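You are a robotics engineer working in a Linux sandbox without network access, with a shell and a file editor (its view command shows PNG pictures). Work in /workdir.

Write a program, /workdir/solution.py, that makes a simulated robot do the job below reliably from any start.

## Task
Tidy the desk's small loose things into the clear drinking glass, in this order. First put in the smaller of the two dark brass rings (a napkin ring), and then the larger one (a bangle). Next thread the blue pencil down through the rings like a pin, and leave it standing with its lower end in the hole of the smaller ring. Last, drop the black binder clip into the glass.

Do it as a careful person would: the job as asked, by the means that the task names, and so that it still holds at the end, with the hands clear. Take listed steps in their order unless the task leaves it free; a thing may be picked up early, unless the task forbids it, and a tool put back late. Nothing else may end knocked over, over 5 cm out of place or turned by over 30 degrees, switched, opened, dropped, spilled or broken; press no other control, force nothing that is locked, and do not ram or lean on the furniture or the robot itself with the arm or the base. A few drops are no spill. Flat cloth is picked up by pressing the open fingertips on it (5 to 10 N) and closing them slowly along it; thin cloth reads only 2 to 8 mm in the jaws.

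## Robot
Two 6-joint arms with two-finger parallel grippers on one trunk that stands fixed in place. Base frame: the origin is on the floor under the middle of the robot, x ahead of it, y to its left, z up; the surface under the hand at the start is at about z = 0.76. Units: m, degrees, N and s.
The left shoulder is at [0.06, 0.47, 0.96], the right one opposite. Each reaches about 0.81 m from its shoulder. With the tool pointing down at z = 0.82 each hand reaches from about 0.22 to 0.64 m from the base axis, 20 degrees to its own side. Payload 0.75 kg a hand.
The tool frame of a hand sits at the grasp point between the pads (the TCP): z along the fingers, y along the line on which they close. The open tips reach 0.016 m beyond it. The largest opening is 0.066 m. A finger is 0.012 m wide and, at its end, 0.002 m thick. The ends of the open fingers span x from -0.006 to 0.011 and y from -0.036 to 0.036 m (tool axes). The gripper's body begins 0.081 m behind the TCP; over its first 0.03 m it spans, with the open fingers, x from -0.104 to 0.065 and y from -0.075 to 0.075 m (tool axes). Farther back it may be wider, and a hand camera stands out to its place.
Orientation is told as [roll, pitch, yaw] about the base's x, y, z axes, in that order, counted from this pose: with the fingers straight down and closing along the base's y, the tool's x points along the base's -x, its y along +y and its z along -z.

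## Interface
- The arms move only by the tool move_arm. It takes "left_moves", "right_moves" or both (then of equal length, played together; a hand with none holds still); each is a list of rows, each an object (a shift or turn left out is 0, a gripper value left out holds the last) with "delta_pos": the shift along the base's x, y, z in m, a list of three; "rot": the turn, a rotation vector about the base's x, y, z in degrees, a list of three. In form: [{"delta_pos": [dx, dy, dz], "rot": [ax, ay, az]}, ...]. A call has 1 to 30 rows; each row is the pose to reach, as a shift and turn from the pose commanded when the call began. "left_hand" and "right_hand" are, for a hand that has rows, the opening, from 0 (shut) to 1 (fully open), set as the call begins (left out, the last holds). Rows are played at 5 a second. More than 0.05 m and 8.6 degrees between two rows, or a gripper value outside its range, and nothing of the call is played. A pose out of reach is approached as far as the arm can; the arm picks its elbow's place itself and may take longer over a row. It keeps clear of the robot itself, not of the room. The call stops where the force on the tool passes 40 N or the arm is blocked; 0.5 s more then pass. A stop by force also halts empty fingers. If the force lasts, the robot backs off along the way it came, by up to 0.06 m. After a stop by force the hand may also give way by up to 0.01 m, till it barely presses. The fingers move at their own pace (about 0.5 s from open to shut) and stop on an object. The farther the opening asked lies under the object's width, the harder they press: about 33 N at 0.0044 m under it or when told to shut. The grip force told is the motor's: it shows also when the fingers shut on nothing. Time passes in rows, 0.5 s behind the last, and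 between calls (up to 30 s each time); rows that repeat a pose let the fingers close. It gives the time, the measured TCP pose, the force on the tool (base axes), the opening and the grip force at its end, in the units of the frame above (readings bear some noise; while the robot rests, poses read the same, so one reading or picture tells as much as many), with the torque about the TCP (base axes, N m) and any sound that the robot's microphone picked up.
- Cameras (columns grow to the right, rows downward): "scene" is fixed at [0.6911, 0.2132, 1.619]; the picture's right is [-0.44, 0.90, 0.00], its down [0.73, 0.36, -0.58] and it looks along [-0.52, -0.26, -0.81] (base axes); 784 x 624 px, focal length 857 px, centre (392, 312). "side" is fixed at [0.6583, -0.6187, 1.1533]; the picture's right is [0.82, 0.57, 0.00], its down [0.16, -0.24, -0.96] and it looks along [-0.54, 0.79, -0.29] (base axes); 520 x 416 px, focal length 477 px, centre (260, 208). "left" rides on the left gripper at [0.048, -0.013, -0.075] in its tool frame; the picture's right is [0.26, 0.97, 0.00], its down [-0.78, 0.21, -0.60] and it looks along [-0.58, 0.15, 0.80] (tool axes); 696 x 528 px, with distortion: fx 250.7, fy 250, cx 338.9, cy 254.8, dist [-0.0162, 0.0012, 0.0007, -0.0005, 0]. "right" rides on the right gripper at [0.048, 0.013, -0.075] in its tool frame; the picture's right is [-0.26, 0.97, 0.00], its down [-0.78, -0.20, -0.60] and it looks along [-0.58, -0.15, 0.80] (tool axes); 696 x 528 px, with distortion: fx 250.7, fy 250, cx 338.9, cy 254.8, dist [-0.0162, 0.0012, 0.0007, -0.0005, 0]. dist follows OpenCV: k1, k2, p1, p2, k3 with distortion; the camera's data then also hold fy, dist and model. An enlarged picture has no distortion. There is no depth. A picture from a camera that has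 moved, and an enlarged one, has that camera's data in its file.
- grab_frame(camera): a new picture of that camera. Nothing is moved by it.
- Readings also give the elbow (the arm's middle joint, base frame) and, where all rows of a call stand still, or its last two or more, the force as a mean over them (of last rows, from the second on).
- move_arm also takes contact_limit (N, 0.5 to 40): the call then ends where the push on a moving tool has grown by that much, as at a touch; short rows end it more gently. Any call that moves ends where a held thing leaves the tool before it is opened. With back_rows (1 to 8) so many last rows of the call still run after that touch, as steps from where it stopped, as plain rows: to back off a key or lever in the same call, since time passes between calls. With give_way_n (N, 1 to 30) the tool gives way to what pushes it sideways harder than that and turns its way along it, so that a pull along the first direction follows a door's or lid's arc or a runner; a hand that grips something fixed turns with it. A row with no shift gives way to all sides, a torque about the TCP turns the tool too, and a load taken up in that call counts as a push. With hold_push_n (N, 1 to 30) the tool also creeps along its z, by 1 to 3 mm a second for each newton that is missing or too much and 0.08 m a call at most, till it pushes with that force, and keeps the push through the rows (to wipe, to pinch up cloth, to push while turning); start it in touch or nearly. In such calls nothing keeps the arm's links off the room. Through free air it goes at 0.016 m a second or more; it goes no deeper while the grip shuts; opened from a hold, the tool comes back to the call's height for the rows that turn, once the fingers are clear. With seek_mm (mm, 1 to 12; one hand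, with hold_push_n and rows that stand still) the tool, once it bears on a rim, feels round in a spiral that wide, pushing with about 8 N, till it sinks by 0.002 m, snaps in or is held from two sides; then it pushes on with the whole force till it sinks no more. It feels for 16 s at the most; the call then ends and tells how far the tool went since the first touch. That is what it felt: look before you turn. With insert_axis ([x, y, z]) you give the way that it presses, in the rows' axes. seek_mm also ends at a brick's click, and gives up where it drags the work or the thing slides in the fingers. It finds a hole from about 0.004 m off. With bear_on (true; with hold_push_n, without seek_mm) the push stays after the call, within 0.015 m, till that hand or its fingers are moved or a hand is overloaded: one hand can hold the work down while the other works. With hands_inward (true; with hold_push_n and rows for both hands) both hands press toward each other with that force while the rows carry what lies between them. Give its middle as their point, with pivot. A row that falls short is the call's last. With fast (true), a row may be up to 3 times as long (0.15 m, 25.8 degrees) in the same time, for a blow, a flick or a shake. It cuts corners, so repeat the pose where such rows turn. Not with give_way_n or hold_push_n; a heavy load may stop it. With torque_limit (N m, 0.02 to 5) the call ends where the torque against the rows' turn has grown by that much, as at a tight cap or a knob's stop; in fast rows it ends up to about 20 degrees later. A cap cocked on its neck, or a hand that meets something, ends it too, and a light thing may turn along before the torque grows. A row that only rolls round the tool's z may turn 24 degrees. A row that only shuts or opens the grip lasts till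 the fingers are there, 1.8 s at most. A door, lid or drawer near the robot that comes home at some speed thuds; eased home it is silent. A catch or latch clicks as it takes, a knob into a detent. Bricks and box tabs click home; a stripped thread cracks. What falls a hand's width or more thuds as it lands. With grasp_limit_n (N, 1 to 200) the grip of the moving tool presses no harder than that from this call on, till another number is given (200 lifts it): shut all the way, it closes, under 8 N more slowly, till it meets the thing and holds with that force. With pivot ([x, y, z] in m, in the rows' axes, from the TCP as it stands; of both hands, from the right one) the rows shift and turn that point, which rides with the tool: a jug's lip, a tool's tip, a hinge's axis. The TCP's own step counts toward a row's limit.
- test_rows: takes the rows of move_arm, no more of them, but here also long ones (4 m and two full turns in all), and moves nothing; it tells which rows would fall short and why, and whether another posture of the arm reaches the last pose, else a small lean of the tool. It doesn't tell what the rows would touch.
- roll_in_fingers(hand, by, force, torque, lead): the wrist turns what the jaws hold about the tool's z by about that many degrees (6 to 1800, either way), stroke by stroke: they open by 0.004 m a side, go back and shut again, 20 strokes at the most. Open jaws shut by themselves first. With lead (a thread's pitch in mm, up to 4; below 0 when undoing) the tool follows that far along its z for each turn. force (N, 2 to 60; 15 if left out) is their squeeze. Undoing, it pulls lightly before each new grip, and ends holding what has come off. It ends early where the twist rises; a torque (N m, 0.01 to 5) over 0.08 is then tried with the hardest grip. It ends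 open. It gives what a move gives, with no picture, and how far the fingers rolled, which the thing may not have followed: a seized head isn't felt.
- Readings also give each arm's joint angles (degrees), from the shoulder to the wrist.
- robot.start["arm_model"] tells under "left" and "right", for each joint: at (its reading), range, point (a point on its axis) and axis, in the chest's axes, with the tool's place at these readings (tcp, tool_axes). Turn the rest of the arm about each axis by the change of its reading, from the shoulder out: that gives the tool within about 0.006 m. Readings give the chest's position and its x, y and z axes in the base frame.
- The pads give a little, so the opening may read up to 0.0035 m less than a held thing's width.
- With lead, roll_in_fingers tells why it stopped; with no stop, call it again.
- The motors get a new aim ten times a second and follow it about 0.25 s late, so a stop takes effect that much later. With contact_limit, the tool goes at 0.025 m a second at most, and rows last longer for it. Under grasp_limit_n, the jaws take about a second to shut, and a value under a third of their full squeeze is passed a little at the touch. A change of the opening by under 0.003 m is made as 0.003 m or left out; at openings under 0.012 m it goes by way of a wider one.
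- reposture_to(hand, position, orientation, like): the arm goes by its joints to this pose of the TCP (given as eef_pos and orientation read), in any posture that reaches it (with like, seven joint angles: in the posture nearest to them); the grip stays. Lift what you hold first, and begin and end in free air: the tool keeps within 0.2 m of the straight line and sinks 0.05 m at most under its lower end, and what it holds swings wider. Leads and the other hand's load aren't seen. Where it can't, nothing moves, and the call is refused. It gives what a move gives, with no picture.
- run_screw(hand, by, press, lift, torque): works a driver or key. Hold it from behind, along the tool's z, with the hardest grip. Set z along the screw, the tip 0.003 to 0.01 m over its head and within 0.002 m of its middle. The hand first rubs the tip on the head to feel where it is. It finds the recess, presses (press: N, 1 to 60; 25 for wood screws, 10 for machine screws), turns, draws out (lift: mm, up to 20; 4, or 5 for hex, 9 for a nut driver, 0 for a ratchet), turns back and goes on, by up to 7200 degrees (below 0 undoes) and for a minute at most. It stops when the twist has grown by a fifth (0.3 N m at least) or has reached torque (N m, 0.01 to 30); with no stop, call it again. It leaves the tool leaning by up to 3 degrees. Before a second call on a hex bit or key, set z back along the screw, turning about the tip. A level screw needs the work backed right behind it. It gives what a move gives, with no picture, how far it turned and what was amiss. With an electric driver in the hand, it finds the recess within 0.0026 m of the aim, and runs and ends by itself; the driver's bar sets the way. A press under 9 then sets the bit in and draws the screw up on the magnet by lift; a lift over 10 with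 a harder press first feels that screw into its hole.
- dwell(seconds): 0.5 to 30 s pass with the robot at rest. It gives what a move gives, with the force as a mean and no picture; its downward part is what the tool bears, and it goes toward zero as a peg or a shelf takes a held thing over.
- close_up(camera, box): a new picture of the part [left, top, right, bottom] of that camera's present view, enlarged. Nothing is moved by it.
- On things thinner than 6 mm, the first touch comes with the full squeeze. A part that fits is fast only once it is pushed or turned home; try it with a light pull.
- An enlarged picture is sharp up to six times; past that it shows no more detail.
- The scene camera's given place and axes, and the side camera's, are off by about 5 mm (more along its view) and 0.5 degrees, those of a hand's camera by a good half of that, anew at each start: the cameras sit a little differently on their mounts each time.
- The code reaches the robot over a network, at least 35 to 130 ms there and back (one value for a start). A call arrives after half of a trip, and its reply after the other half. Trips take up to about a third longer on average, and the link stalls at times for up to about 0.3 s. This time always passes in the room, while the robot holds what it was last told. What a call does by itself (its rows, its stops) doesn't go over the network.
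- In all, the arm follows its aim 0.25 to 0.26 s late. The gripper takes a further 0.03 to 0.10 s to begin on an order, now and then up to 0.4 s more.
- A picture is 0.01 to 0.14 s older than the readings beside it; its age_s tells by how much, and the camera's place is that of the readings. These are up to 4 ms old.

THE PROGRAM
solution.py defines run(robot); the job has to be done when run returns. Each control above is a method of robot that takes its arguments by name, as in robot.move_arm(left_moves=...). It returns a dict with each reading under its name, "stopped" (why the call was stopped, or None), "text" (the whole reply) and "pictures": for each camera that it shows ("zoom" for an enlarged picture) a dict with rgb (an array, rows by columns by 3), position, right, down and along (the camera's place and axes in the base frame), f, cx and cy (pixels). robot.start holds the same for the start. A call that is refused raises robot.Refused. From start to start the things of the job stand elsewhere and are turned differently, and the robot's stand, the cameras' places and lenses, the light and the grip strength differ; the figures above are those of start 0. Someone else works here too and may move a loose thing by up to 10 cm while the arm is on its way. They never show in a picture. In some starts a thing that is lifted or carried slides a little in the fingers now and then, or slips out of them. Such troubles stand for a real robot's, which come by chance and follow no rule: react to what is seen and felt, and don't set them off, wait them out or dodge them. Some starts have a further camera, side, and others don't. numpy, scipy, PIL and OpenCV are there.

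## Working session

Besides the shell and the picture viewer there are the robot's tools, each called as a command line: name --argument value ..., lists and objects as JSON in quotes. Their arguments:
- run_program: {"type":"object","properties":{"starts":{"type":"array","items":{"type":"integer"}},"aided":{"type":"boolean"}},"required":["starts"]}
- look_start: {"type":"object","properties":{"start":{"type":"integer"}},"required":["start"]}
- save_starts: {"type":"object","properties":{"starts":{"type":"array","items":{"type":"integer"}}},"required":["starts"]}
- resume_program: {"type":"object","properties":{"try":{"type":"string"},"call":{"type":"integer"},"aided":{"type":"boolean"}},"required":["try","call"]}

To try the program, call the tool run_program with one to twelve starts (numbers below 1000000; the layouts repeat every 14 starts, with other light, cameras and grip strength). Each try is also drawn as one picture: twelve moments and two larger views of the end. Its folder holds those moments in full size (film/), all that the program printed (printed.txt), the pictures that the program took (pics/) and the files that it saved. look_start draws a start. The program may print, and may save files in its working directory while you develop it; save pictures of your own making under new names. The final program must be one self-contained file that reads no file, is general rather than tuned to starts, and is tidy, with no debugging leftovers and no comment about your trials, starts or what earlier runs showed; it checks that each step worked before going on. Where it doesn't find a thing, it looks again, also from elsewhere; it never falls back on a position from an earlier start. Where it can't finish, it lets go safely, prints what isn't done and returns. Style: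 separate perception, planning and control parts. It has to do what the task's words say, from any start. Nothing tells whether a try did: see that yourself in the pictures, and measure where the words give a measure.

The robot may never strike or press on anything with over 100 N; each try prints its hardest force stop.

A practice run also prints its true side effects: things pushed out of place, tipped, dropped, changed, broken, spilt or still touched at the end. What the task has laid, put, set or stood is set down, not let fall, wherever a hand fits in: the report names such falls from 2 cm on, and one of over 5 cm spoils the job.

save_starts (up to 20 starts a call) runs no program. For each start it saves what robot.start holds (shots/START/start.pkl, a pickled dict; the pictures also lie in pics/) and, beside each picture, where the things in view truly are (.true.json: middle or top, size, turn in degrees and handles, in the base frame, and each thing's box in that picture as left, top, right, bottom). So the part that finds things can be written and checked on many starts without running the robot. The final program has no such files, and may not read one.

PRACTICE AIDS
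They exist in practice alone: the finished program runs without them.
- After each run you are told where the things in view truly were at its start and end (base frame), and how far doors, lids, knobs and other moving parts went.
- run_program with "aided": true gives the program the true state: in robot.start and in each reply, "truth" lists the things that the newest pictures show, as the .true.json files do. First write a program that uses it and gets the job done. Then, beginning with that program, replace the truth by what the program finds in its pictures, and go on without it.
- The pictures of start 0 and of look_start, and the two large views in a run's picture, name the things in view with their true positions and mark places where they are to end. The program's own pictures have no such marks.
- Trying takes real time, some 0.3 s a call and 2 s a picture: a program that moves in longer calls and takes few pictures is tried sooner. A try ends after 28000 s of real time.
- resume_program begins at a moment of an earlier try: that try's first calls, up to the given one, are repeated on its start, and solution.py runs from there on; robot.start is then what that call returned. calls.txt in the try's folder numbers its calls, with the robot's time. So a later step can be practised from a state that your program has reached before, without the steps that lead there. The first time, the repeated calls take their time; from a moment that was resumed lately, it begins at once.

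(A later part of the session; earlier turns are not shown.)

```bash
cd /workdir && cat src/10_camera.py src/20_things.py
```

```text
# ======================================================================================
# Perception: pictures
# ======================================================================================


def lookup(image, xy, outside=0.0):
    """The image's values at any array of (column, row) places."""
    flat = np.asarray(xy, np.float32).reshape(-1, 2)
    rows = np.resize(flat, (len(flat) // 4096 + 1, 4096, 2))
    values = cv2.remap(image, rows, None, cv2.INTER_LINEAR, borderValue=(outside,) * 4)
    return values.reshape(-1, *image.shape[2:])[:len(flat)].reshape(xy.shape[:-1] + image.shape[2:])


def blur(image, sigma):
    return cv2.GaussianBlur(image, (0, 0), sigma)


def grid(*axes):
    """All combinations of the values of some axes, one to a row."""
    return np.stack(np.meshgrid(*axes, indexing="ij"), axis=-1).reshape(-1, len(axes))


def climb(score, start, steps, reaches=(3, 2, 2)):
    """Maximise a score of rows of parameters, on grids that get finer; gives the best row and its score."""
    best, steps = np.asarray(start, float), np.asarray(steps, float)
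    for reach in reaches:
        rows = best + steps * grid(*[np.arange(-n, n + 1) for n in np.broadcast_to(reach, best.shape)])
        scores = score(rows)
        best, steps = rows[np.argmax(scores)], steps / 2.5
    return best, float(scores.max())


def white_balance(rgb):
    """Gains that make the picture's least red parts, which are the robot and paper, grey."""
    pixels = rgb[::4, ::4].reshape(-1, 3).astype(float)
    logs = np.log(pixels[(pixels.min(axis=1) > 20) & (pixels.max(axis=1) < 250)])
    order = np.argsort(logs[:, 0] - logs[:, 2])
    grey = np.median((logs - logs.mean(axis=1, keepdims=True))[order[len(order) // 20:len(order) // 3]], axis=0)
    return np.exp(-grey).astype(np.float32)


class View:
    """A picture, the camera that took it, and which of its pixels show the room."""

    def __init__(self, picture, gains):
        self.rgb = picture["rgb"] * gains
        self.position = np.array(picture["position"], float)
        self.axes = np.column_stack([picture["right"], picture["down"], picture["along"]])
        self.focal = np.array([picture["f"], picture.get("fy", picture["f"])])
        self.middle = np.array([picture["cx"], picture["cy"]])
        self.lens = picture.get("dist", np.zeros(4))[:4]
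        self.clear = np.ones(self.rgb.shape[:2], np.float32)

    def moved(self, shift=0.0, spin=np.eye(3), pivot=0.0):
        """The same picture, held to be taken from a corrected place."""
        other = copy.copy(self)
        other.position = pivot + spin @ (self.position - pivot) + shift
        other.axes = spin @ self.axes
        return other

    def project(self, points):
        local = (points - self.position) @ self.axes
        depth = np.maximum(local[..., 2], 0.3 * np.linalg.norm(local, axis=-1))
        x, y = local[..., 0] / depth, local[..., 1] / depth
        k1, k2, p1, p2 = self.lens
        r2 = x * x + y * y
        swell = 1 + k1 * r2 + k2 * r2 * r2
        return self.middle + self.focal * np.stack([x * swell + 2 * p1 * x * y + p2 * (r2 + 2 * x * x),
                                                    y * swell + 2 * p2 * x * y + p1 * (r2 + 2 * y * y)], axis=-1)

    def shows(self, points):
        return lookup(self.clear, self.project(points)) > 0.99

    def hide(self, points):
        """Mark what lies behind the convex hull of some points as not seen."""
        cv2.fillConvexPoly(self.clear, cv2.convexHull(self.project(points).astype(np.int32)), 0)

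    def grain(self, point):
        """The size of a pixel at a point."""
        return norm(point - self.position) / self.focal[0]


class Patch:
    """A view laid out on a plane at a fixed scale, with the colour measures that tell the things from wood."""

    def __init__(self, view, centre, half, step, axes=np.eye(3)):
        self.view, self.centre, self.step, self.axes = view, np.asarray(centre, float), step, axes
        self.middle = np.round(np.broadcast_to(half, 2) / step).astype(int)
        cells = np.stack(np.meshgrid(*[np.arange(2 * n + 1) for n in self.middle]), axis=-1)
        pixels = view.project(self.point(cells))
        self.seen = (lookup(view.clear, pixels) > 0.99).astype(np.float32)
        red, green, blue = np.moveaxis(np.log(lookup(view.rgb, pixels) + 4), -1, 0)
        self.light = (red + green + blue) / 3
        self.redness = red - blue
        self.brass = (green - blue) - 0.55 * (red - green)

    def point(self, cells):
        """The points of the plane at (column, row) places."""
        return self.centre + (self.step * (np.asarray(cells) - self.middle)) @ self.axes[:, :2].T

    def cell(self, points):
        """The (column, row) places at which the camera sees any points."""
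        eye = (self.view.position - self.centre) @ self.axes
        rays = (points - self.view.position) @ self.axes
        return (eye[:2] - rays[..., :2] * eye[2] / rays[..., 2:]) / self.step + self.middle

    def at(self, image, points):
        return lookup(image, self.cell(points))

    def blur(self, image, sigma):
        return blur(image * self.seen, sigma / self.step) / (blur(self.seen, sigma / self.step) + 1e-4)

    def peaks(self, image, apart, count):
        """The points at which an image is highest, best first."""
        size = int(apart / self.step) | 1
        rows, columns = np.nonzero((image >= cv2.dilate(image, np.ones((size, size)))) & (image > 0.02))
        best = np.argsort(-image[rows, columns])[:count]
        return self.point(np.column_stack([columns[best], rows[best]]))


def hide_fingers(view, pos, axes, gap):
    """Mark the parts of a hand's picture that its own gripper fills."""
    for side in (-1, 1):
        for back in ([-0.0015, 0.03], [0.03, 0.047], [0.047, 0.085]):
            edges = [finger_edge(np.array(back), gap + wider, x, side, outer) + [0.001 * x, 0, 0]
                     for x in (-1, 0, 1) for outer, wider in ((True, 0.002), (False, -0.003))]
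            view.hide(pos + np.vstack(edges) @ axes.T)
    view.clear[int(0.88 * len(view.clear)):] = 0


def finger_outline(gap):
    """Points on the fingertips' outline as a hand's camera sees it, and points just beyond each of them."""
    points, beyond = [], []
    for side in (-1, 1):
        near = finger_edge(np.array([0.0, 0.025]), gap, 1, side)
        far = finger_edge(np.array([0.0, 0.03]), gap, -1, side, outer=False)
        for first, last in (near, far, (finger_edge(0.0, gap, 1, side, outer=False), far[0])):
            run = np.linspace(first, last, 12)[1:-1]
            points.append(run)
            beyond.append(run + 0.01 * (last - first))
    return np.vstack(points), np.vstack(beyond)


def fit_mount(shots):
    """Where a hand's camera sits beside its given place, in tool axes, from the fingertips in its pictures."""
    edges = 0
    for shot in shots:
        logs = np.log(blur(shot.view.rgb, 1.0) + 4)
        dx, dy = cv2.Sobel(logs, -1, 1, 0), cv2.Sobel(logs, -1, 0, 1)
        tensor = np.stack([(dx * dx).sum(-1), 2 * (dx * dy).sum(-1), (dy * dy).sum(-1)], axis=-1)
        edges = edges + tensor / (tensor[..., :1] + tensor[..., 2:] + 0.02) ** 0.8
    view, axes = shots[-1].view, shots[-1].axes
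    points, beyond = (shots[-1].pos + p @ axes.T for p in finger_outline(shots[-1].gap))
    along = unit(view.project(beyond) - view.project(points))
    across = np.stack([along[:, 1] ** 2, -along[:, 0] * along[:, 1], along[:, 0] ** 2], axis=-1)

    def score(shifts):
        pixels = view.project(points - (shifts @ axes.T)[:, None])
        return (lookup(edges, pixels) * across).sum(-1).mean(-1)

    return climb(score, np.zeros(3), [0.001, 0.001, 0.001], (11, 2, 2))[0]


# ======================================================================================
# Perception: the things
# ======================================================================================


def soft(x, scale):
    """Squash values into -1 to 1, so that no one spot decides a match."""
    return x / np.sqrt(x * x + scale * scale)


def share(values, seen, least=0.5):
    """The mean of the values that were seen; it shrinks where less than a share of them was."""
    return (values * seen).sum(-1) / np.maximum(seen.sum(-1), least * seen.shape[-1])


def across(patch, points, tangents, offsets):
    """Places in a patch at some distances to the side of a curve in space, as the camera sees it."""
    sideways = unit(np.cross(tangents, points - patch.view.position))
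    cells = patch.cell(points)
    per_metre = (patch.cell(points + 0.002 * sideways) - cells) / 0.002
    return cells + np.reshape(offsets, (-1,) + (1,) * cells.ndim) * per_metre


def hoop(centres, frames, radius, count):
    """Points and tangents of circles."""
    spokes = circle(1.0, count)
    flipped = np.swapaxes(frames, -1, -2)
    return centres[:, None] + radius * spokes @ flipped, np.cross(UP, spokes) @ flipped


def line_strength(patch, images, cells):
    """How much the middle of three rows of places stands out as a thin line, light or dark, and greyer."""
    light, redness = (lookup(image, cells) for image in images)
    bright = np.minimum(light[1] - light[0], light[1] - light[2])
    dark = np.minimum(light[0] - light[1], light[2] - light[1])
    grey = np.minimum(redness[0], redness[2]) - redness[1]
    strength = np.maximum(np.maximum(bright, dark), 0) + np.maximum(grey, 0)
    return strength / (strength + 0.08), lookup(patch.seen, cells).min(axis=0) > 0.99


def sight_frame(view, point):
    """Axes whose third runs along the line of sight to a point."""
    ray = unit(point - view.position)
    first = unit(np.cross(view.axes[:, 1], ray))
    return np.column_stack([first, np.cross(ray, first), ray])


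def ring_match(patch, brass, kind, least, centres, frames=np.eye(3)):
    """How well brass rings at these places and in these planes fit a patch, up to 1."""
    cells = across(patch, *hoop(centres, frames, RADIUS[kind], 36), [-0.0078, -0.0035, 0.0035, 0.0078])
    values, seen = lookup(brass, cells), lookup(patch.seen, cells) > 0.99
    steps = soft(np.concatenate([values[1] - values[0], values[2] - values[3]], axis=-1), 0.15)
    return share(steps, np.concatenate([seen[0] & seen[1], seen[2] & seen[3]], axis=-1), least)


def rim_match(patch, images, least, centres, frames=np.eye(3)):
    width = max(0.0028, 2.2 * patch.view.grain(patch.centre))
    cells = across(patch, *hoop(centres, frames, RADIUS[GLASS], 72), [-width, 0, width])
    return share(*line_strength(patch, images, cells), least)


def fit_round(view, kind, guess, least=0.75, reach=0.004, frame=np.eye(3)):
    """Refine a ring or the glass's rim; its size in the picture tells how far off it is."""
    grain = view.grain(guess)
    patch = Patch(view, guess, RADIUS[kind] + 0.03, np.clip(0.8 * grain, 0.0004, 0.001), frame)
    if kind == GLASS:
        match = partial(rim_match, patch, [patch.blur(image, 0.0006) for image in (patch.light, patch.redness)], least)
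    else:
        match = partial(ring_match, patch, patch.blur(patch.brass, 0.001), kind, least)
    sight = sight_frame(view, guess)
    deep = 0.025 * norm(guess - view.position)

    def score(rows):
        return match(guess + rows @ sight.T, frame) - 0.002 * (rows[:, 2] / deep) ** 2

    wide = int(reach / 0.0012)
    best, value = climb(score, np.zeros(3), [0.0012, 0.0012, deep], ((wide, wide, 4), 2, 2))
    return Thing(kind, guess + sight @ best, frame[:, 2], value)


def kernel_grid(patch, half):
    steps = np.arange(-int(half / patch.step), int(half / patch.step) + 1) * patch.step
    return np.meshgrid(steps, steps)


def ring_spots(patch, kind):
    """How much each place of a patch looks like the middle of a brass ring."""
    x, y = kernel_grid(patch, RADIUS[kind] + 0.016)
    off = np.hypot(x, y) - RADIUS[kind]
    brass = soft(patch.blur(patch.brass, 0.0012) - np.median(patch.brass[patch.seen > 0]) - 0.08, 0.1) / 2
    means = []
    for zone in (abs(off) < 0.004, (off < -0.008) & (off > -0.016), (off > 0.008) & (off < 0.014)):
        kernel = (zone / zone.sum()).astype(np.float32)
        cover = cv2.filter2D(patch.seen, -1, kernel, borderType=cv2.BORDER_CONSTANT)
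        means.append(cv2.filter2D(brass * patch.seen, -1, kernel) / np.maximum(cover, 0.4))
    return means[0] - np.maximum(means[1], means[2])


def rim_spots(patch):
    """How much the edges round each place of a patch run along a circle as wide as the glass's rim."""
    tensor = 0
    for image in (patch.light, patch.redness):
        image = patch.blur(image, 0.001)
        xx, xy, yy = (cv2.Sobel(image, -1, *order) * (0.001 / patch.step) ** 2 for order in ((2, 0), (1, 1), (0, 2)))
        tensor = tensor + np.stack([xx * xx - yy * yy, 2 * xy * (xx + yy), xx * xx + yy * yy + 2 * xy * xy], axis=-1)
    tensor = tensor * cv2.erode(patch.seen, np.ones((7, 7)))[..., None]
    x, y = kernel_grid(patch, RADIUS[GLASS] + 0.006)
    band = np.exp(-0.5 * ((np.hypot(x, y) - RADIUS[GLASS]) / 0.0016) ** 2)
    twice = 2 * np.arctan2(y, x)
    return sum(cv2.filter2D(tensor[..., i] / (tensor[..., 2] + 0.003), -1, band * wave(twice) / band.sum(),
                            borderType=cv2.BORDER_CONSTANT) for i, wave in enumerate((np.cos, np.sin)))


def blackness(patch):
    """How much each place of a patch is without colour and no lighter than the wood."""
    seen = patch.seen > 0
    wood = seen & (patch.redness >= np.percentile(patch.redness[seen], 60))
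    redness, brass, light = (patch.blur(image, 0.001) for image in (patch.redness, patch.brass, patch.light))
    colour = np.hypot(redness / max(0.5 * np.median(redness[wood]), 0.12), brass / 0.15)
    return patch.seen / (1 + colour ** 4) * (0.5 - 0.5 * soft(light - np.median(light[wood]) - 0.25, 0.08))


def clip_spots(patch):
    """How much each place of a patch looks like a small black thing."""
    black = blackness(patch)
    return (patch.blur(black, 0.006) - patch.blur(black, 0.02)) * patch.seen


CLIP_BODY = np.array([[x, y, z] for y in (-0.016, 0.016)
                      for x, z in ((-0.0105, -0.006), (0.011, -0.006), (-0.006, 0.0095), (0.011, -0.002))])
CLIP_WIRE = np.array([[0.017, -0.005], [0.036, -0.0057], [0.040, -0.003], [0.040, 0.003], [0.036, 0.0057], [0.017, 0.005]])


def clip_outline(ray):
    """Points and tangents round the clip's body as seen along a ray, and along its handles; all in its own axes."""
    flat = CLIP_BODY[:, :2] - CLIP_BODY[:, 2:] * ray[:2] / ray[2]
    hull = cv2.convexHull(flat.astype(np.float32))[:, 0]
    curves = []
    for corners, count, height in ((np.vstack([hull, hull[:1]]), 40, 0.0), (CLIP_WIRE, 24, -0.002)):
        run = np.r_[0, np.cumsum(np.linalg.norm(np.diff(corners, axis=0), axis=1))]
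        marks = np.linspace(0, run[-1], count + 1)
        path = np.column_stack([np.interp(marks, run, corners[:, 0]), np.interp(marks, run, corners[:, 1]),
                                np.full(count + 1, height)])
        curves += [(path[1:] + path[:-1]) / 2, unit(np.diff(path, axis=0))]
    return curves


def fit_clip(view, guess):
    """Fit the outline of the clip's body and the wire of its handles about a place on the desk."""
    patch = Patch(view, guess, 0.065, np.clip(0.8 * view.grain(guess), 0.0004, 0.001))
    fine = [patch.blur(image, 0.0005) for image in (patch.light, patch.redness)]
    light, redness = (patch.blur(image, 0.0009) for image in (patch.light, patch.redness))
    black = blackness(patch)
    width = max(0.002, 2 * view.grain(guess))

    def score(rows):
        scores = np.zeros(len(rows))
        for yaw in np.unique(rows[:, 2]):
            chosen, frame = rows[:, 2] == yaw, axis_turn(2, yaw)
            centres = (guess + rows[chosen] * [1, 1, 0])[:, None]
            body, body_way, wire, wire_way = (c @ frame.T for c in clip_outline((guess - view.position) @ frame))
            cells = across(patch, centres + body, body_way, [0.0018, -0.0018, 0.004, -0.005])
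            bright, red, dark = (lookup(image, cells) for image in (light, redness, black))
            seen = lookup(patch.seen, cells).min(axis=0) > 0.99
            edge = share(soft(red[1] - red[0] + 0.5 * np.clip(bright[1] - bright[0], -0.1, 0.15), 0.1), seen, 0.8)
            solid = share(dark[2] - dark[3], seen, 0.8)
            line = share(*line_strength(patch, fine, across(patch, centres + wire, wire_way, [-width, 0, width])), 0.7)
            scores[chosen] = np.cbrt(np.maximum(edge, 0) * np.maximum(solid, 0) * line)
        return scores

    rough = grid(np.arange(-4, 5) * 0.0017, np.arange(-4, 5) * 0.0017, np.arange(0, 360, 7.5))
    best, value = climb(score, rough[np.argmax(score(rough))], [0.0008, 0.0008, 3.0], (2, 2))
    return Thing(CLIP, guess + best * [1, 1, 0], heading(best[2]), value)


def blueness(patch):
    """How much bluer than grey, and than what lies round it, each place of a patch is."""
    redness = patch.blur(patch.redness, 0.001)
    size = int(0.016 / patch.step) | 1
    around = cv2.morphologyEx(redness, cv2.MORPH_CLOSE, np.ones((size, size)))
    return (np.minimum(around, 0) - redness) * patch.seen


def blue_line(patch, blue):
    """The straight line through the most blue of a patch, as a point and a direction."""
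    rows, columns = np.nonzero(blue > max(0.12, 0.35 * blue.max()))
    if len(rows) * patch.step ** 2 < 0.00008:
        return None
    cells = np.column_stack([columns, rows]).astype(float)
    normals = heading(np.arange(180.0))[:, :2]
    offsets = np.round(cells[::len(cells) // 1500 + 1] @ normals.T * patch.step / 0.002).astype(int)
    votes = np.stack([np.bincount(column - offsets.min(), minlength=np.ptp(offsets) + 1) for column in offsets.T])
    votes = ndimage.uniform_filter1d(votes.astype(float), 3, axis=1)
    angle, offset = np.unravel_index(np.argmax(votes), votes.shape)
    normal = normals[angle]
    middle = normal * (offset + offsets.min()) * 0.002 / patch.step
    for _ in range(3):
        near = cells[abs((cells - middle) @ normal) * patch.step < 0.006]
        middle = near.mean(axis=0)
        way, normal = np.linalg.svd(near - middle, full_matrices=False)[2]
    return patch.point(middle), patch.axes[:, :2] @ way


def pencil_match(patch, blue, tips, way):
    """How well pencils with these tips fit: a wooden point, the blue shaft, and nothing blue beyond."""
    first, last = PENCIL_BLUE
    total = 0
    zones = ((first - 0.009, first - 0.001, 0.5), (first + 0.001, first + 0.009, 1), (first + 0.01, last - 0.01, 2),
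             (last - 0.009, last - 0.001, 1), (last + 0.001, last + 0.012, 0.5))
    for index, (near, far, weight) in enumerate(zones):
        points = tips[:, None] - np.linspace(near, far, 40 if index == 2 else 8)[:, None] * way
        match = soft(patch.at(blue, points) - 0.1, 0.15) * (1 if 0 < index < 4 else -2)
        if index in (0, 4):
            wood = soft(patch.at(patch.brass + 0.5 * patch.redness, points) - 0.2, 0.15)
            match = match + wood * (1 if index == 0 else -1)
        total = total + weight * (match * (patch.at(patch.seen, points) > 0.99)).mean(axis=-1)
    return total / 6


def fit_pencil(patch, pointing=None):
    """The pencil that lies in the plane of a patch, and points roughly some way if that is known."""
    blue = blueness(patch)
    line = blue_line(patch, blue)
    if line is None:
        return []
    middle, way = line
    found = []
    for way in (way, -way) if pointing is None else [way if way @ pointing > 0 else -way]:
        tips = middle + np.arange(0, PENCIL_LENGTH, 0.0005)[:, None] * way
        scores = pencil_match(patch, blue, tips, way)
        found.append(Thing(PENCIL, tips[np.argmax(scores)], way, float(scores.max())))
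    return [max(found, key=lambda thing: thing.score)]


def find_things(view, kind, centre, half, least=0.75):
    """What in a view may be a thing of some kind, at rest on the desk within a box; best first."""
    centre = at_height(centre, REST_Z[kind])
    patch = Patch(view, centre, np.add(half, 0.1 if kind == PENCIL else 0.045), 0.001)
    if patch.seen.sum() < 1000:
        return []
    if kind == PENCIL:
        return fit_pencil(patch)
    spots = rim_spots(patch) if kind == GLASS else clip_spots(patch) if kind == CLIP else ring_spots(patch, kind)
    guesses = [p for p in patch.peaks(spots, 0.03, 40) if np.all(abs(p - centre)[:2] < half)][:6 if kind == CLIP else 3]
    found = [fit_clip(view, guess) if kind == CLIP else fit_round(view, kind, guess, least) for guess in guesses]
    return sorted(found, key=lambda thing: -thing.score)


def fit_tilted_ring(views, guess, tilts, depths, least=0.6):
    """Fit a ring that needn't lie level to some views, starting from the best of some tilts and heights."""
    matches = []
    for view in views:
        patch = Patch(view, guess.point, 0.07, np.clip(0.8 * view.grain(guess.point), 0.0005, 0.001),
                      sight_frame(view, guess.point))
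        matches.append(partial(ring_match, patch, patch.blur(patch.brass, 0.001), guess.kind, least))
    frame = guess.frame()

    def score(rows):
        return np.mean([match(guess.point + rows[:, :3], frame @ tipped(rows[:, 3:])) for match in matches], axis=0)

    rough = grid([0], [0], depths, tilts, tilts)
    best, value = climb(score, rough[np.argmax(score(rough))], [0.002, 0.002, 0.002, 5, 5], (2, 2))
    return Thing(guess.kind, guess.point + best[:3], (frame @ tipped(best[None, 3:]))[0, :, 2], value)


def fit_upright_pencil(views, guess, doubt):
    """Fit a pencil that points down to its lines in some views; the score counts the views that agree."""
    middle = guess.point - 0.07 * guess.way
    planes = []
    for view in views:
        facing = unit(np.cross(guess.way, middle - view.position))
        patch = Patch(view, middle, (0.075, 0.115), 0.0008, np.column_stack([facing, guess.way, np.cross(facing, guess.way)]))
        for seen in fit_pencil(patch, guess.way):
            if seen.score > 0.2:
                planes.append((view, seen, unit(np.cross(seen.point - view.position, seen.way))))
    frame = guess.frame()

    def pencil(x):
        return replace(guess, point=guess.point + x[:3], way=unit(frame @ [x[3], x[4], 1]))

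    def errors(x):
        trial = pencil(x)
        ends = trial.point - np.array([[0.03], [0.12]]) * trial.way
        rows = []
        for view, seen, normal in planes:
            lengthwise = np.cross(normal, unit(seen.point - view.position)) @ (trial.point - view.position)
            rows.append(np.r_[(ends - view.position) @ normal / (0.0005 + view.grain(middle)),
                              lengthwise / 0.004 * (seen.score > 0.55)])
        return np.reshape(rows, (-1, 3))

    fit = least_squares(lambda x: np.r_[errors(x).ravel(), x / ([doubt] * 3 + [8 * doubt] * 2)], np.zeros(5),
                        x_scale=0.01, loss="soft_l1")
    return replace(pencil(fit.x), score=float((abs(errors(fit.x)[:, :2]) < 2.5).all(axis=1).sum()))
```

```bash
cd /workdir && cat src/25_room.py src/27_watch.py src/40_control.py
```

```text
# ======================================================================================
# Perception: the cameras together, and the room
# ======================================================================================

WORK_CENTRE, WORK_HALF = np.array([0.44, 0.03, DESK_Z]), (0.25, 0.36)
SURE = {RING: 0.5, BANGLE: 0.5, GLASS: 0.42, PENCIL: 0.45, CLIP: 0.47}


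@dataclass
class Shot:
    """A picture as the robot gives it; for a hand's camera, with that hand's readings."""
    camera: str
    view: View
    pos: np.ndarray
    axes: np.ndarray = None
    gap: float = None


def agreed(sightings):
    """Of the sightings of one kind of thing, those about the place that most of them name."""
    def about(thing):
        return [(shot, other) for shot, other in sightings if norm((other.point - thing.point)[:2]) < 0.05]

    return max((about(thing) for _, thing in sightings), key=lambda group: sum(t.score ** 3 for _, t in group), default=[])


def register(sightings, hands):
    """The turn and shift of each camera, and the places of the things, that bring all sightings into agreement."""
    cameras = sorted({shot.camera for shot, _ in sightings})
    kinds = sorted({thing.kind for _, thing in sightings})
    doubts = np.array([[3.5] * 3 + [0.004] * 3 if camera in hands else [0.5] * 3 + [0.007] * 3 for camera in cameras])
    rough = np.array([np.mean([t.point[:2] for _, t in sightings if t.kind == kind], axis=0) for kind in kinds])

    def unpack(x):
        errors = x[:doubts.size].reshape(doubts.shape) * doubts
        places = rough + 0.01 * x[doubts.size:].reshape(rough.shape)
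        return ({camera: (turn(error[:3]), error[3:]) for camera, error in zip(cameras, errors)},
                {kind: np.append(place, REST_Z[kind]) for kind, place in zip(kinds, places)})

    def misfit(x):
        errors, places = unpack(x)
        rows = [x[:doubts.size]]
        for shot, thing in sightings:
            spin, shift = errors[shot.camera]
            miss = (places[thing.kind] - shift - shot.pos) @ spin + shot.pos - thing.point
            ray = thing.point - shot.view.position
            along = miss @ unit(ray)
            sideways = 0.002 if thing.kind in RADIUS else 0.004
            rows.append(np.r_[(miss - along * unit(ray)) / sideways,
                              along / (0.002 + 0.02 * norm(ray)) * (thing.kind in RADIUS)])
        return np.concatenate(rows)

    return unpack(least_squares(misfit, np.zeros(doubts.size + rough.size), loss="soft_l1").x)


class Eyes:
    """Takes pictures, and knows how far each camera lies off its given place."""

    def __init__(self, rig):
        self.rig = rig
        pictures = rig.reading["pictures"]
        self.gains = {camera: white_balance(picture["rgb"]) for camera, picture in pictures.items()}
        self.fixed = [camera for camera in pictures if camera not in rig.arms]
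        self.mounts = {side: np.zeros(3) for side in rig.arms}
        self.errors = {camera: (np.eye(3), np.zeros(3)) for camera in pictures}
        self.first = [self.wrap(camera, picture) for camera, picture in pictures.items()]

    def wrap(self, camera, picture):
        view = View(picture, self.gains[camera])
        arm = self.rig.arms.get(camera)
        return Shot(camera, view, *arm.told_pose, arm.gap) if arm else Shot(camera, view, view.position)

    def shoot(self, camera):
        return self.wrap(camera, self.rig.robot.grab_frame(camera=camera)["pictures"][camera])

    def mounted(self, shot):
        """A shot with a hand's camera put where it truly sits on the hand."""
        if shot.camera not in self.mounts:
            return shot
        view = shot.view.moved(shot.axes @ self.mounts[shot.camera])
        hide_fingers(view, shot.pos, shot.axes, shot.gap)
        return replace(shot, view=view)

    def corrected(self, shot):
        spin, shift = self.errors[shot.camera]
        return self.mounted(shot).view.moved(shift, spin, shot.pos)

    def look(self, camera):
        return self.corrected(self.shoot(camera))

    def sight(self, side):
        """What a hand's camera sees with the fingers open, in tool axes."""
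        shot = next(self.mounted(shot) for shot in self.first if shot.camera == side)
        return shot.view.moved(-shot.pos, shot.axes.T, shot.pos)

    def calibrate(self, shots):
        """Find the cameras' errors from pictures that were taken with the fingers open."""
        for side in self.mounts:
            self.mounts[side] = fit_mount([shot for shot in shots if shot.camera == side])
        shots = [self.mounted(shot) for shot in shots if shot.camera != "side"]
        sightings = []
        for kind in SURE:
            sightings += agreed([(shot, thing) for shot in shots
                                 for thing in find_things(shot.view, kind, WORK_CENTRE, WORK_HALF)[:1]
                                 if thing.score > SURE[kind] + (0.1 if kind == PENCIL else 0.03)])
        if not sightings:
            return {}
        errors, places = register(sightings, self.mounts)
        self.errors.update(errors)
        for side, arm in self.rig.arms.items():
            arm.kin.skew, arm.kin.offset = self.errors[side]
        best = {thing.kind: (shot, thing) for shot, thing in sorted(sightings, key=lambda pair: pair[1].score)}
        return {kind: replace(thing, point=places[kind], way=UP if kind in RADIUS else
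                              heading(azimuth_of(self.errors[shot.camera][0] @ thing.way)))
                for kind, (shot, thing) in best.items()}


def on_plane(view, point, z):
    """Where the line of sight through a point meets a level plane."""
    ray = point - view.position
    return view.position + ray * (z - view.position[2]) / ray[2]


def spot(view, kind, centre=WORK_CENTRE, half=WORK_HALF, least=0.75):
    """The thing of some kind that a view shows at rest on the desk, or None."""
    for thing in find_things(view, kind, centre, half, least)[:1]:
        if thing.score > SURE[kind]:
            near = norm(thing.point - view.position) < 0.25
            return thing if near else replace(thing, point=on_plane(view, thing.point, REST_Z[kind]))
    return None


def from_corner(out, over):
    """The distance to a block, from how far out of its side and how far over its top a point is."""
    return np.where((out > 0) & (over > 0), np.hypot(out, over), np.maximum(out, over))


class Room:
    """The things, and the clutter that the hands have to keep clear of."""

    CELL = 0.008
    LOW, HIGH = np.array([0.19, -0.5, DESK_Z + 0.004]), np.array([0.8, 0.55, DESK_Z + 0.27])
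    PAPER_TOP, CLUTTER_TOP, BACK = DESK_Z + 0.05, DESK_Z + 0.135, 0.65
    STAND_FRONT, STAND_TOP = 0.18, 0.832

    def __init__(self, views, things):
        self.things = things
        self.inside = set()
        self.back = max(thing.spine()[0][:, 0].max() for thing in things.values()) + 0.12
        ticks = [np.arange(low, high, self.CELL) for low, high in zip(self.LOW, self.HIGH)]
        cells = grid(*ticks).reshape(*map(len, ticks), 3)
        filled = (cells[..., 2] < self.CLUTTER_TOP) | (cells[..., 0] > self.BACK)
        pale, shown = 0, 0
        for view in views:
            wood, paper = self.surfaces(view)
            filled &= lookup(wood, view.project(cells)) < 0.5
            pale = pale + lookup(paper, view.project(cells[:, :, 2]))
            shown = shown + view.shows(cells[:, :, 2])
        paper = ndimage.binary_opening(pale > 0.4 * shown + 0.1, np.ones((8, 8)))
        filled &= ~(ndimage.binary_dilation(paper, iterations=5)[..., None] & (cells[..., 2] > self.PAPER_TOP))
        filled = np.logical_and.accumulate(filled, axis=2)
        filled &= ndimage.binary_opening(filled[..., 0], np.ones((2, 2)))[..., None]
        self.distance = self.CELL * (ndimage.distance_transform_edt(~filled) - ndimage.distance_transform_edt(filled))

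    def surfaces(self, view):
        """Which pixels of a view show bare wood or one of the things, and which show paper."""
        red, green, blue = np.moveaxis(np.log(blur(view.rgb, 1.0) + 4), -1, 0)
        redness, light = red - blue, (red + green + blue) / 3
        sample = (view.clear > 0) & (redness > 0.15)
        if sample.sum() < 500:
            return 0 * view.clear, 0 * view.clear
        wood = (red - green > max(0.3 * np.median((red - green)[sample]), 0.07)).astype(np.float32)
        paper = (light > np.median(light[sample]) + 0.5) * (1 - wood)
        for thing in self.things.values():
            centres, radius = thing.spine()
            if thing.kind == GLASS:
                centres = np.vstack([centres, centres - [0, 0, RIM_Z - DESK_Z]])
            balls = centres[:, None] + (radius + 0.006) * np.vstack([circle(1.0, 8), UP])
            cv2.fillConvexPoly(wood, cv2.convexHull(view.project(balls.reshape(-1, 3)).astype(np.int32)), 1)
        return cv2.erode(wood * view.clear, np.ones((3, 3))), paper * view.clear

    def from_clutter(self, points, skip=None):
        """The distance to where clutter may be and to the things on the desk; it is negative inside."""
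        inside = np.clip(points, self.LOW, self.HIGH - self.CELL)
        index = np.round((inside - self.LOW) / self.CELL).astype(int)
        distance = self.distance[index[..., 0], index[..., 1], index[..., 2]] + np.linalg.norm(points - inside, axis=-1)
        loose = [thing for kind, thing in self.things.items() if kind not in self.inside | {GLASS, skip}]
        return np.min([distance - self.CELL, self.back - points[..., 0]] + [t.distance(points) for t in loose], axis=0)

    def from_glass(self, points, hollow=False):
        """The distance to the glass with all that is in it; to its wall and each thing, if it is taken as hollow."""
        out = np.linalg.norm((points - self.things[GLASS].point)[..., :2], axis=-1) - 0.038
        over = points[..., 2] - RIM_Z
        if hollow:
            distance = np.hypot(out - 0.055 * np.minimum(over, 0), np.maximum(over, 0)) - 0.002
        else:
            distance = from_corner(out, over) - 0.002
        return np.min([distance] + [self.things[kind].distance(points) for kind in self.inside - {RING}], axis=0)

    def from_stand(self, points):
        return from_corner(points[..., 0] - self.STAND_FRONT, points[..., 2] - self.STAND_TOP)

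    def relief(self):
        """The heights at which something that falls into the glass is stopped, for a narrow and a wide margin.

        It is a map of 1 mm cells, with the glass's axis in the middle.
        """
        steps = np.arange(-60, 61) * 0.001
        places = grid(steps, steps).reshape(len(steps), len(steps), 2)
        layers = []
        for margin in (0.0005, 0.003):
            top = np.where(np.linalg.norm(places, axis=-1) > 0.035 - margin, RIM_Z + margin, FLOOR_Z + 2 * TUBE)
            for kind in self.inside - {RING}:
                centres, radius = self.things[kind].spine()
                centres = np.vstack([centres, centres[:1]]) if kind in RADIUS else centres
                for centre in np.linspace(centres[:-1], centres[1:], 5).reshape(-1, 3):
                    bulge = (radius + margin) ** 2 - ((places + (self.things[GLASS].point - centre)[:2]) ** 2).sum(-1)
                    top = np.where(bulge > 0, np.maximum(top, centre[2] + np.sqrt(np.abs(bulge))), top)
            layers.append(top)
        return np.stack(layers, axis=-1).astype(np.float32)

    def follow_glass(self, glass):
        """Take a new place of the glass, with all that is in it."""
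        shift = glass.point - self.things[GLASS].point
        for kind in self.inside | {GLASS}:
            self.things[kind] = replace(self.things[kind], point=self.things[kind].point + shift)
        return norm(shift[:2])


class Watch:
    """Keeps the room's things up to date from new pictures."""

    def __init__(self, eyes, room):
        self.eyes, self.room = eyes, room

    def glance(self):
        """Follow whatever has moved on the desk, as far as the scene camera shows it."""
        view = self.eyes.look("scene")
        for kind in SURE.keys() - self.room.inside:
            known = self.room.things.get(kind)
            thing = known and spot(view, kind, known.middle(), (0.025, 0.025)) or spot(view, kind)
            if thing is None or known and known.apart(thing) < 0.012:
                continue
            if kind == GLASS:
                self.room.follow_glass(thing)
            elif self.room.from_glass(thing.middle()) > 0:
                self.room.things[kind] = thing

    def thing(self, side, kind):
        """The thing that a hand is over, from that hand's camera; or None."""
        known = self.room.things[kind]
        view = self.eyes.look(side)
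        return spot(view, kind, known.middle(), (0.03, 0.03), 0.5) or spot(view, kind, known.middle(), (0.13, 0.13))

    def glass(self, side, load=None):
        """Take the glass's place from a hand's camera. Gives the view and how far the place changed, or None."""
        view = self.eyes.look(side)
        if load:
            for centre in load.spine()[0]:
                view.hide(centre + (load.spine()[1] + 0.003) * circle(1.0, 10) @ view.axes.T)
        known = self.room.things[GLASS]
        glass = spot(view, GLASS, known.point, (0.025, 0.025), 0.45) or spot(view, GLASS, known.point, (0.13, 0.13))
        return glass and (view, self.room.follow_glass(glass))

    def fixed_views(self):
        """Those views of the fixed cameras that show the glass, each shifted so as to show it where it is held to be."""
        known, views = self.room.things[GLASS], []
        for camera in ["scene"]:
            view = self.eyes.look(camera)
            glass = fit_round(view, GLASS, known.point, 0.6, 0.016)
            miss = known.point - glass.point
            ray = unit(known.point - view.position)
            if glass.score > SURE[GLASS]:
                views.append(view.moved(miss - (miss @ ray) * ray))
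        return views

# ======================================================================================
# Control
# ======================================================================================


class Blocked(Exception):
    """A move ended against something."""


class Arm:
    """Moves one arm, and makes up for the play that friction leaves in its joints."""

    PLAY = np.array([0.11, 1.0, 0.3, 0.11, 0.11, 0.12])
    ROWS_PER_CALL = 28

    def __init__(self, rig, side):
        self.rig, self.side = rig, side
        start = rig.reading
        self.kin = Kinematics(start["arm_model"][side], start["chest position"])
        self.forget_command()

    def forget_command(self):
        self.command = self.q
        self.slack = np.zeros(6)

    def read(self, name):
        return self.rig.reading[f"{self.side}_{name}"]

    @property
    def q(self):
        return self.kin.from_reading(self.read("joint angles"))

    @property
    def told_pose(self):
        axes = Rotation.from_euler("xyz", self.read("orientation"), degrees=True).as_matrix() @ TOOL_DOWN
        return np.array(self.read("eef_pos")), axes

    @property
    def pos(self):
        return self.kin.corrected(*self.told_pose)[0]

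    @property
    def axes(self):
        return self.kin.corrected(*self.told_pose)[1]

    @property
    def gap(self):
        return self.read("finger_gap")

    def play(self, q):
        """Half the width of each joint's dead band; the shoulder's grows with its load."""
        reach = norm((self.kin.chain(q)[1] - self.kin.shoulder)[:2])
        return self.PLAY + np.array([0, 0.9 * max(reach - 0.35, 0), 0, 0, 0, 0])

    def send(self, rows, gap=None, **options):
        options[f"{self.side}_moves"] = [{"delta_pos": [float(x) for x in shift], "rot": [float(x) for x in spin]}
                                         for shift, spin in rows]
        if gap is not None:
            options[f"{self.side}_hand"] = float(np.clip(gap / FULL_GAP, 0, 1))
        self.rig.reading = self.rig.robot.move_arm(**options)
        if self.rig.reading["stopped"]:
            self.forget_command()
            raise Blocked(self.rig.reading["stopped"])

    def follow(self, path, gap=None):
        """Go through a list of joint angles; a joint that reverses is first taken across its dead band."""
        for first in range(0, len(path), self.ROWS_PER_CALL):
            before = self.q
            play = self.play(before)
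            droop = self.command - before - self.slack * play
            from_pos, from_axes = self.kin.chain(self.command)[2:]
            rows = []
            for q in path[first:first + self.ROWS_PER_CALL]:
                self.slack = np.clip(self.slack + (q - before) / 0.1, -1, 1)
                self.command = q + droop + self.slack * play
                pos, axes = self.kin.chain(self.command)[2:]
                rows.append((pos - from_pos, turn_between(from_axes, axes)))
                before = q
            self.send(rows, gap)

    def line(self, pos, axes=None, step=0.02, gap=None):
        """Move the TCP along a straight line."""
        q = self.q
        from_pos, from_axes = self.kin.pose(q)
        shift = pos - self.pos
        spin = np.zeros(3) if axes is None else turn_between(self.axes, axes)
        count = int(max(norm(shift) / step, norm(spin) / 5)) + 1
        share = np.linspace(0, 1, count + 1)[1:, None]
        self.follow(self.kin.joints(from_pos + share * shift, turn(share * spin) @ from_axes), gap)

    def trim(self, pos, within=0.0008, tries=3):
        """Take out a small error of position with the joints that have little play."""
        for _ in range(tries):
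            error = pos - self.pos
            if not within < norm(error) < 0.02:
                return
            q = self.q
            shift, spin = self.kin.jacobian(q)
            with_shoulder = norm(error) > 0.005
            reluctance = np.diag([0.1, 0.1 if with_shoulder else 10, 0.1, 0.2, 0.1, 0.1])
            system = np.vstack([1000 * shift, (2.0 if with_shoulder else 0.3) * spin, reluctance])
            change = np.linalg.lstsq(system, np.r_[1000 * error, np.zeros(9)], rcond=None)[0]
            self.follow([q + change])

    def grip(self, gap, **options):
        self.send([(np.zeros(3), np.zeros(3))] * 2, gap, **options)


class Rig:
    """The robot, its newest readings and its two arms."""

    def __init__(self, robot):
        self.robot = robot
        self.reading = robot.start
        self.arms = {side: Arm(self, side) for side in ("left", "right")}

    def other(self, arm):
        return next(other for other in self.arms.values() if other is not arm)
```

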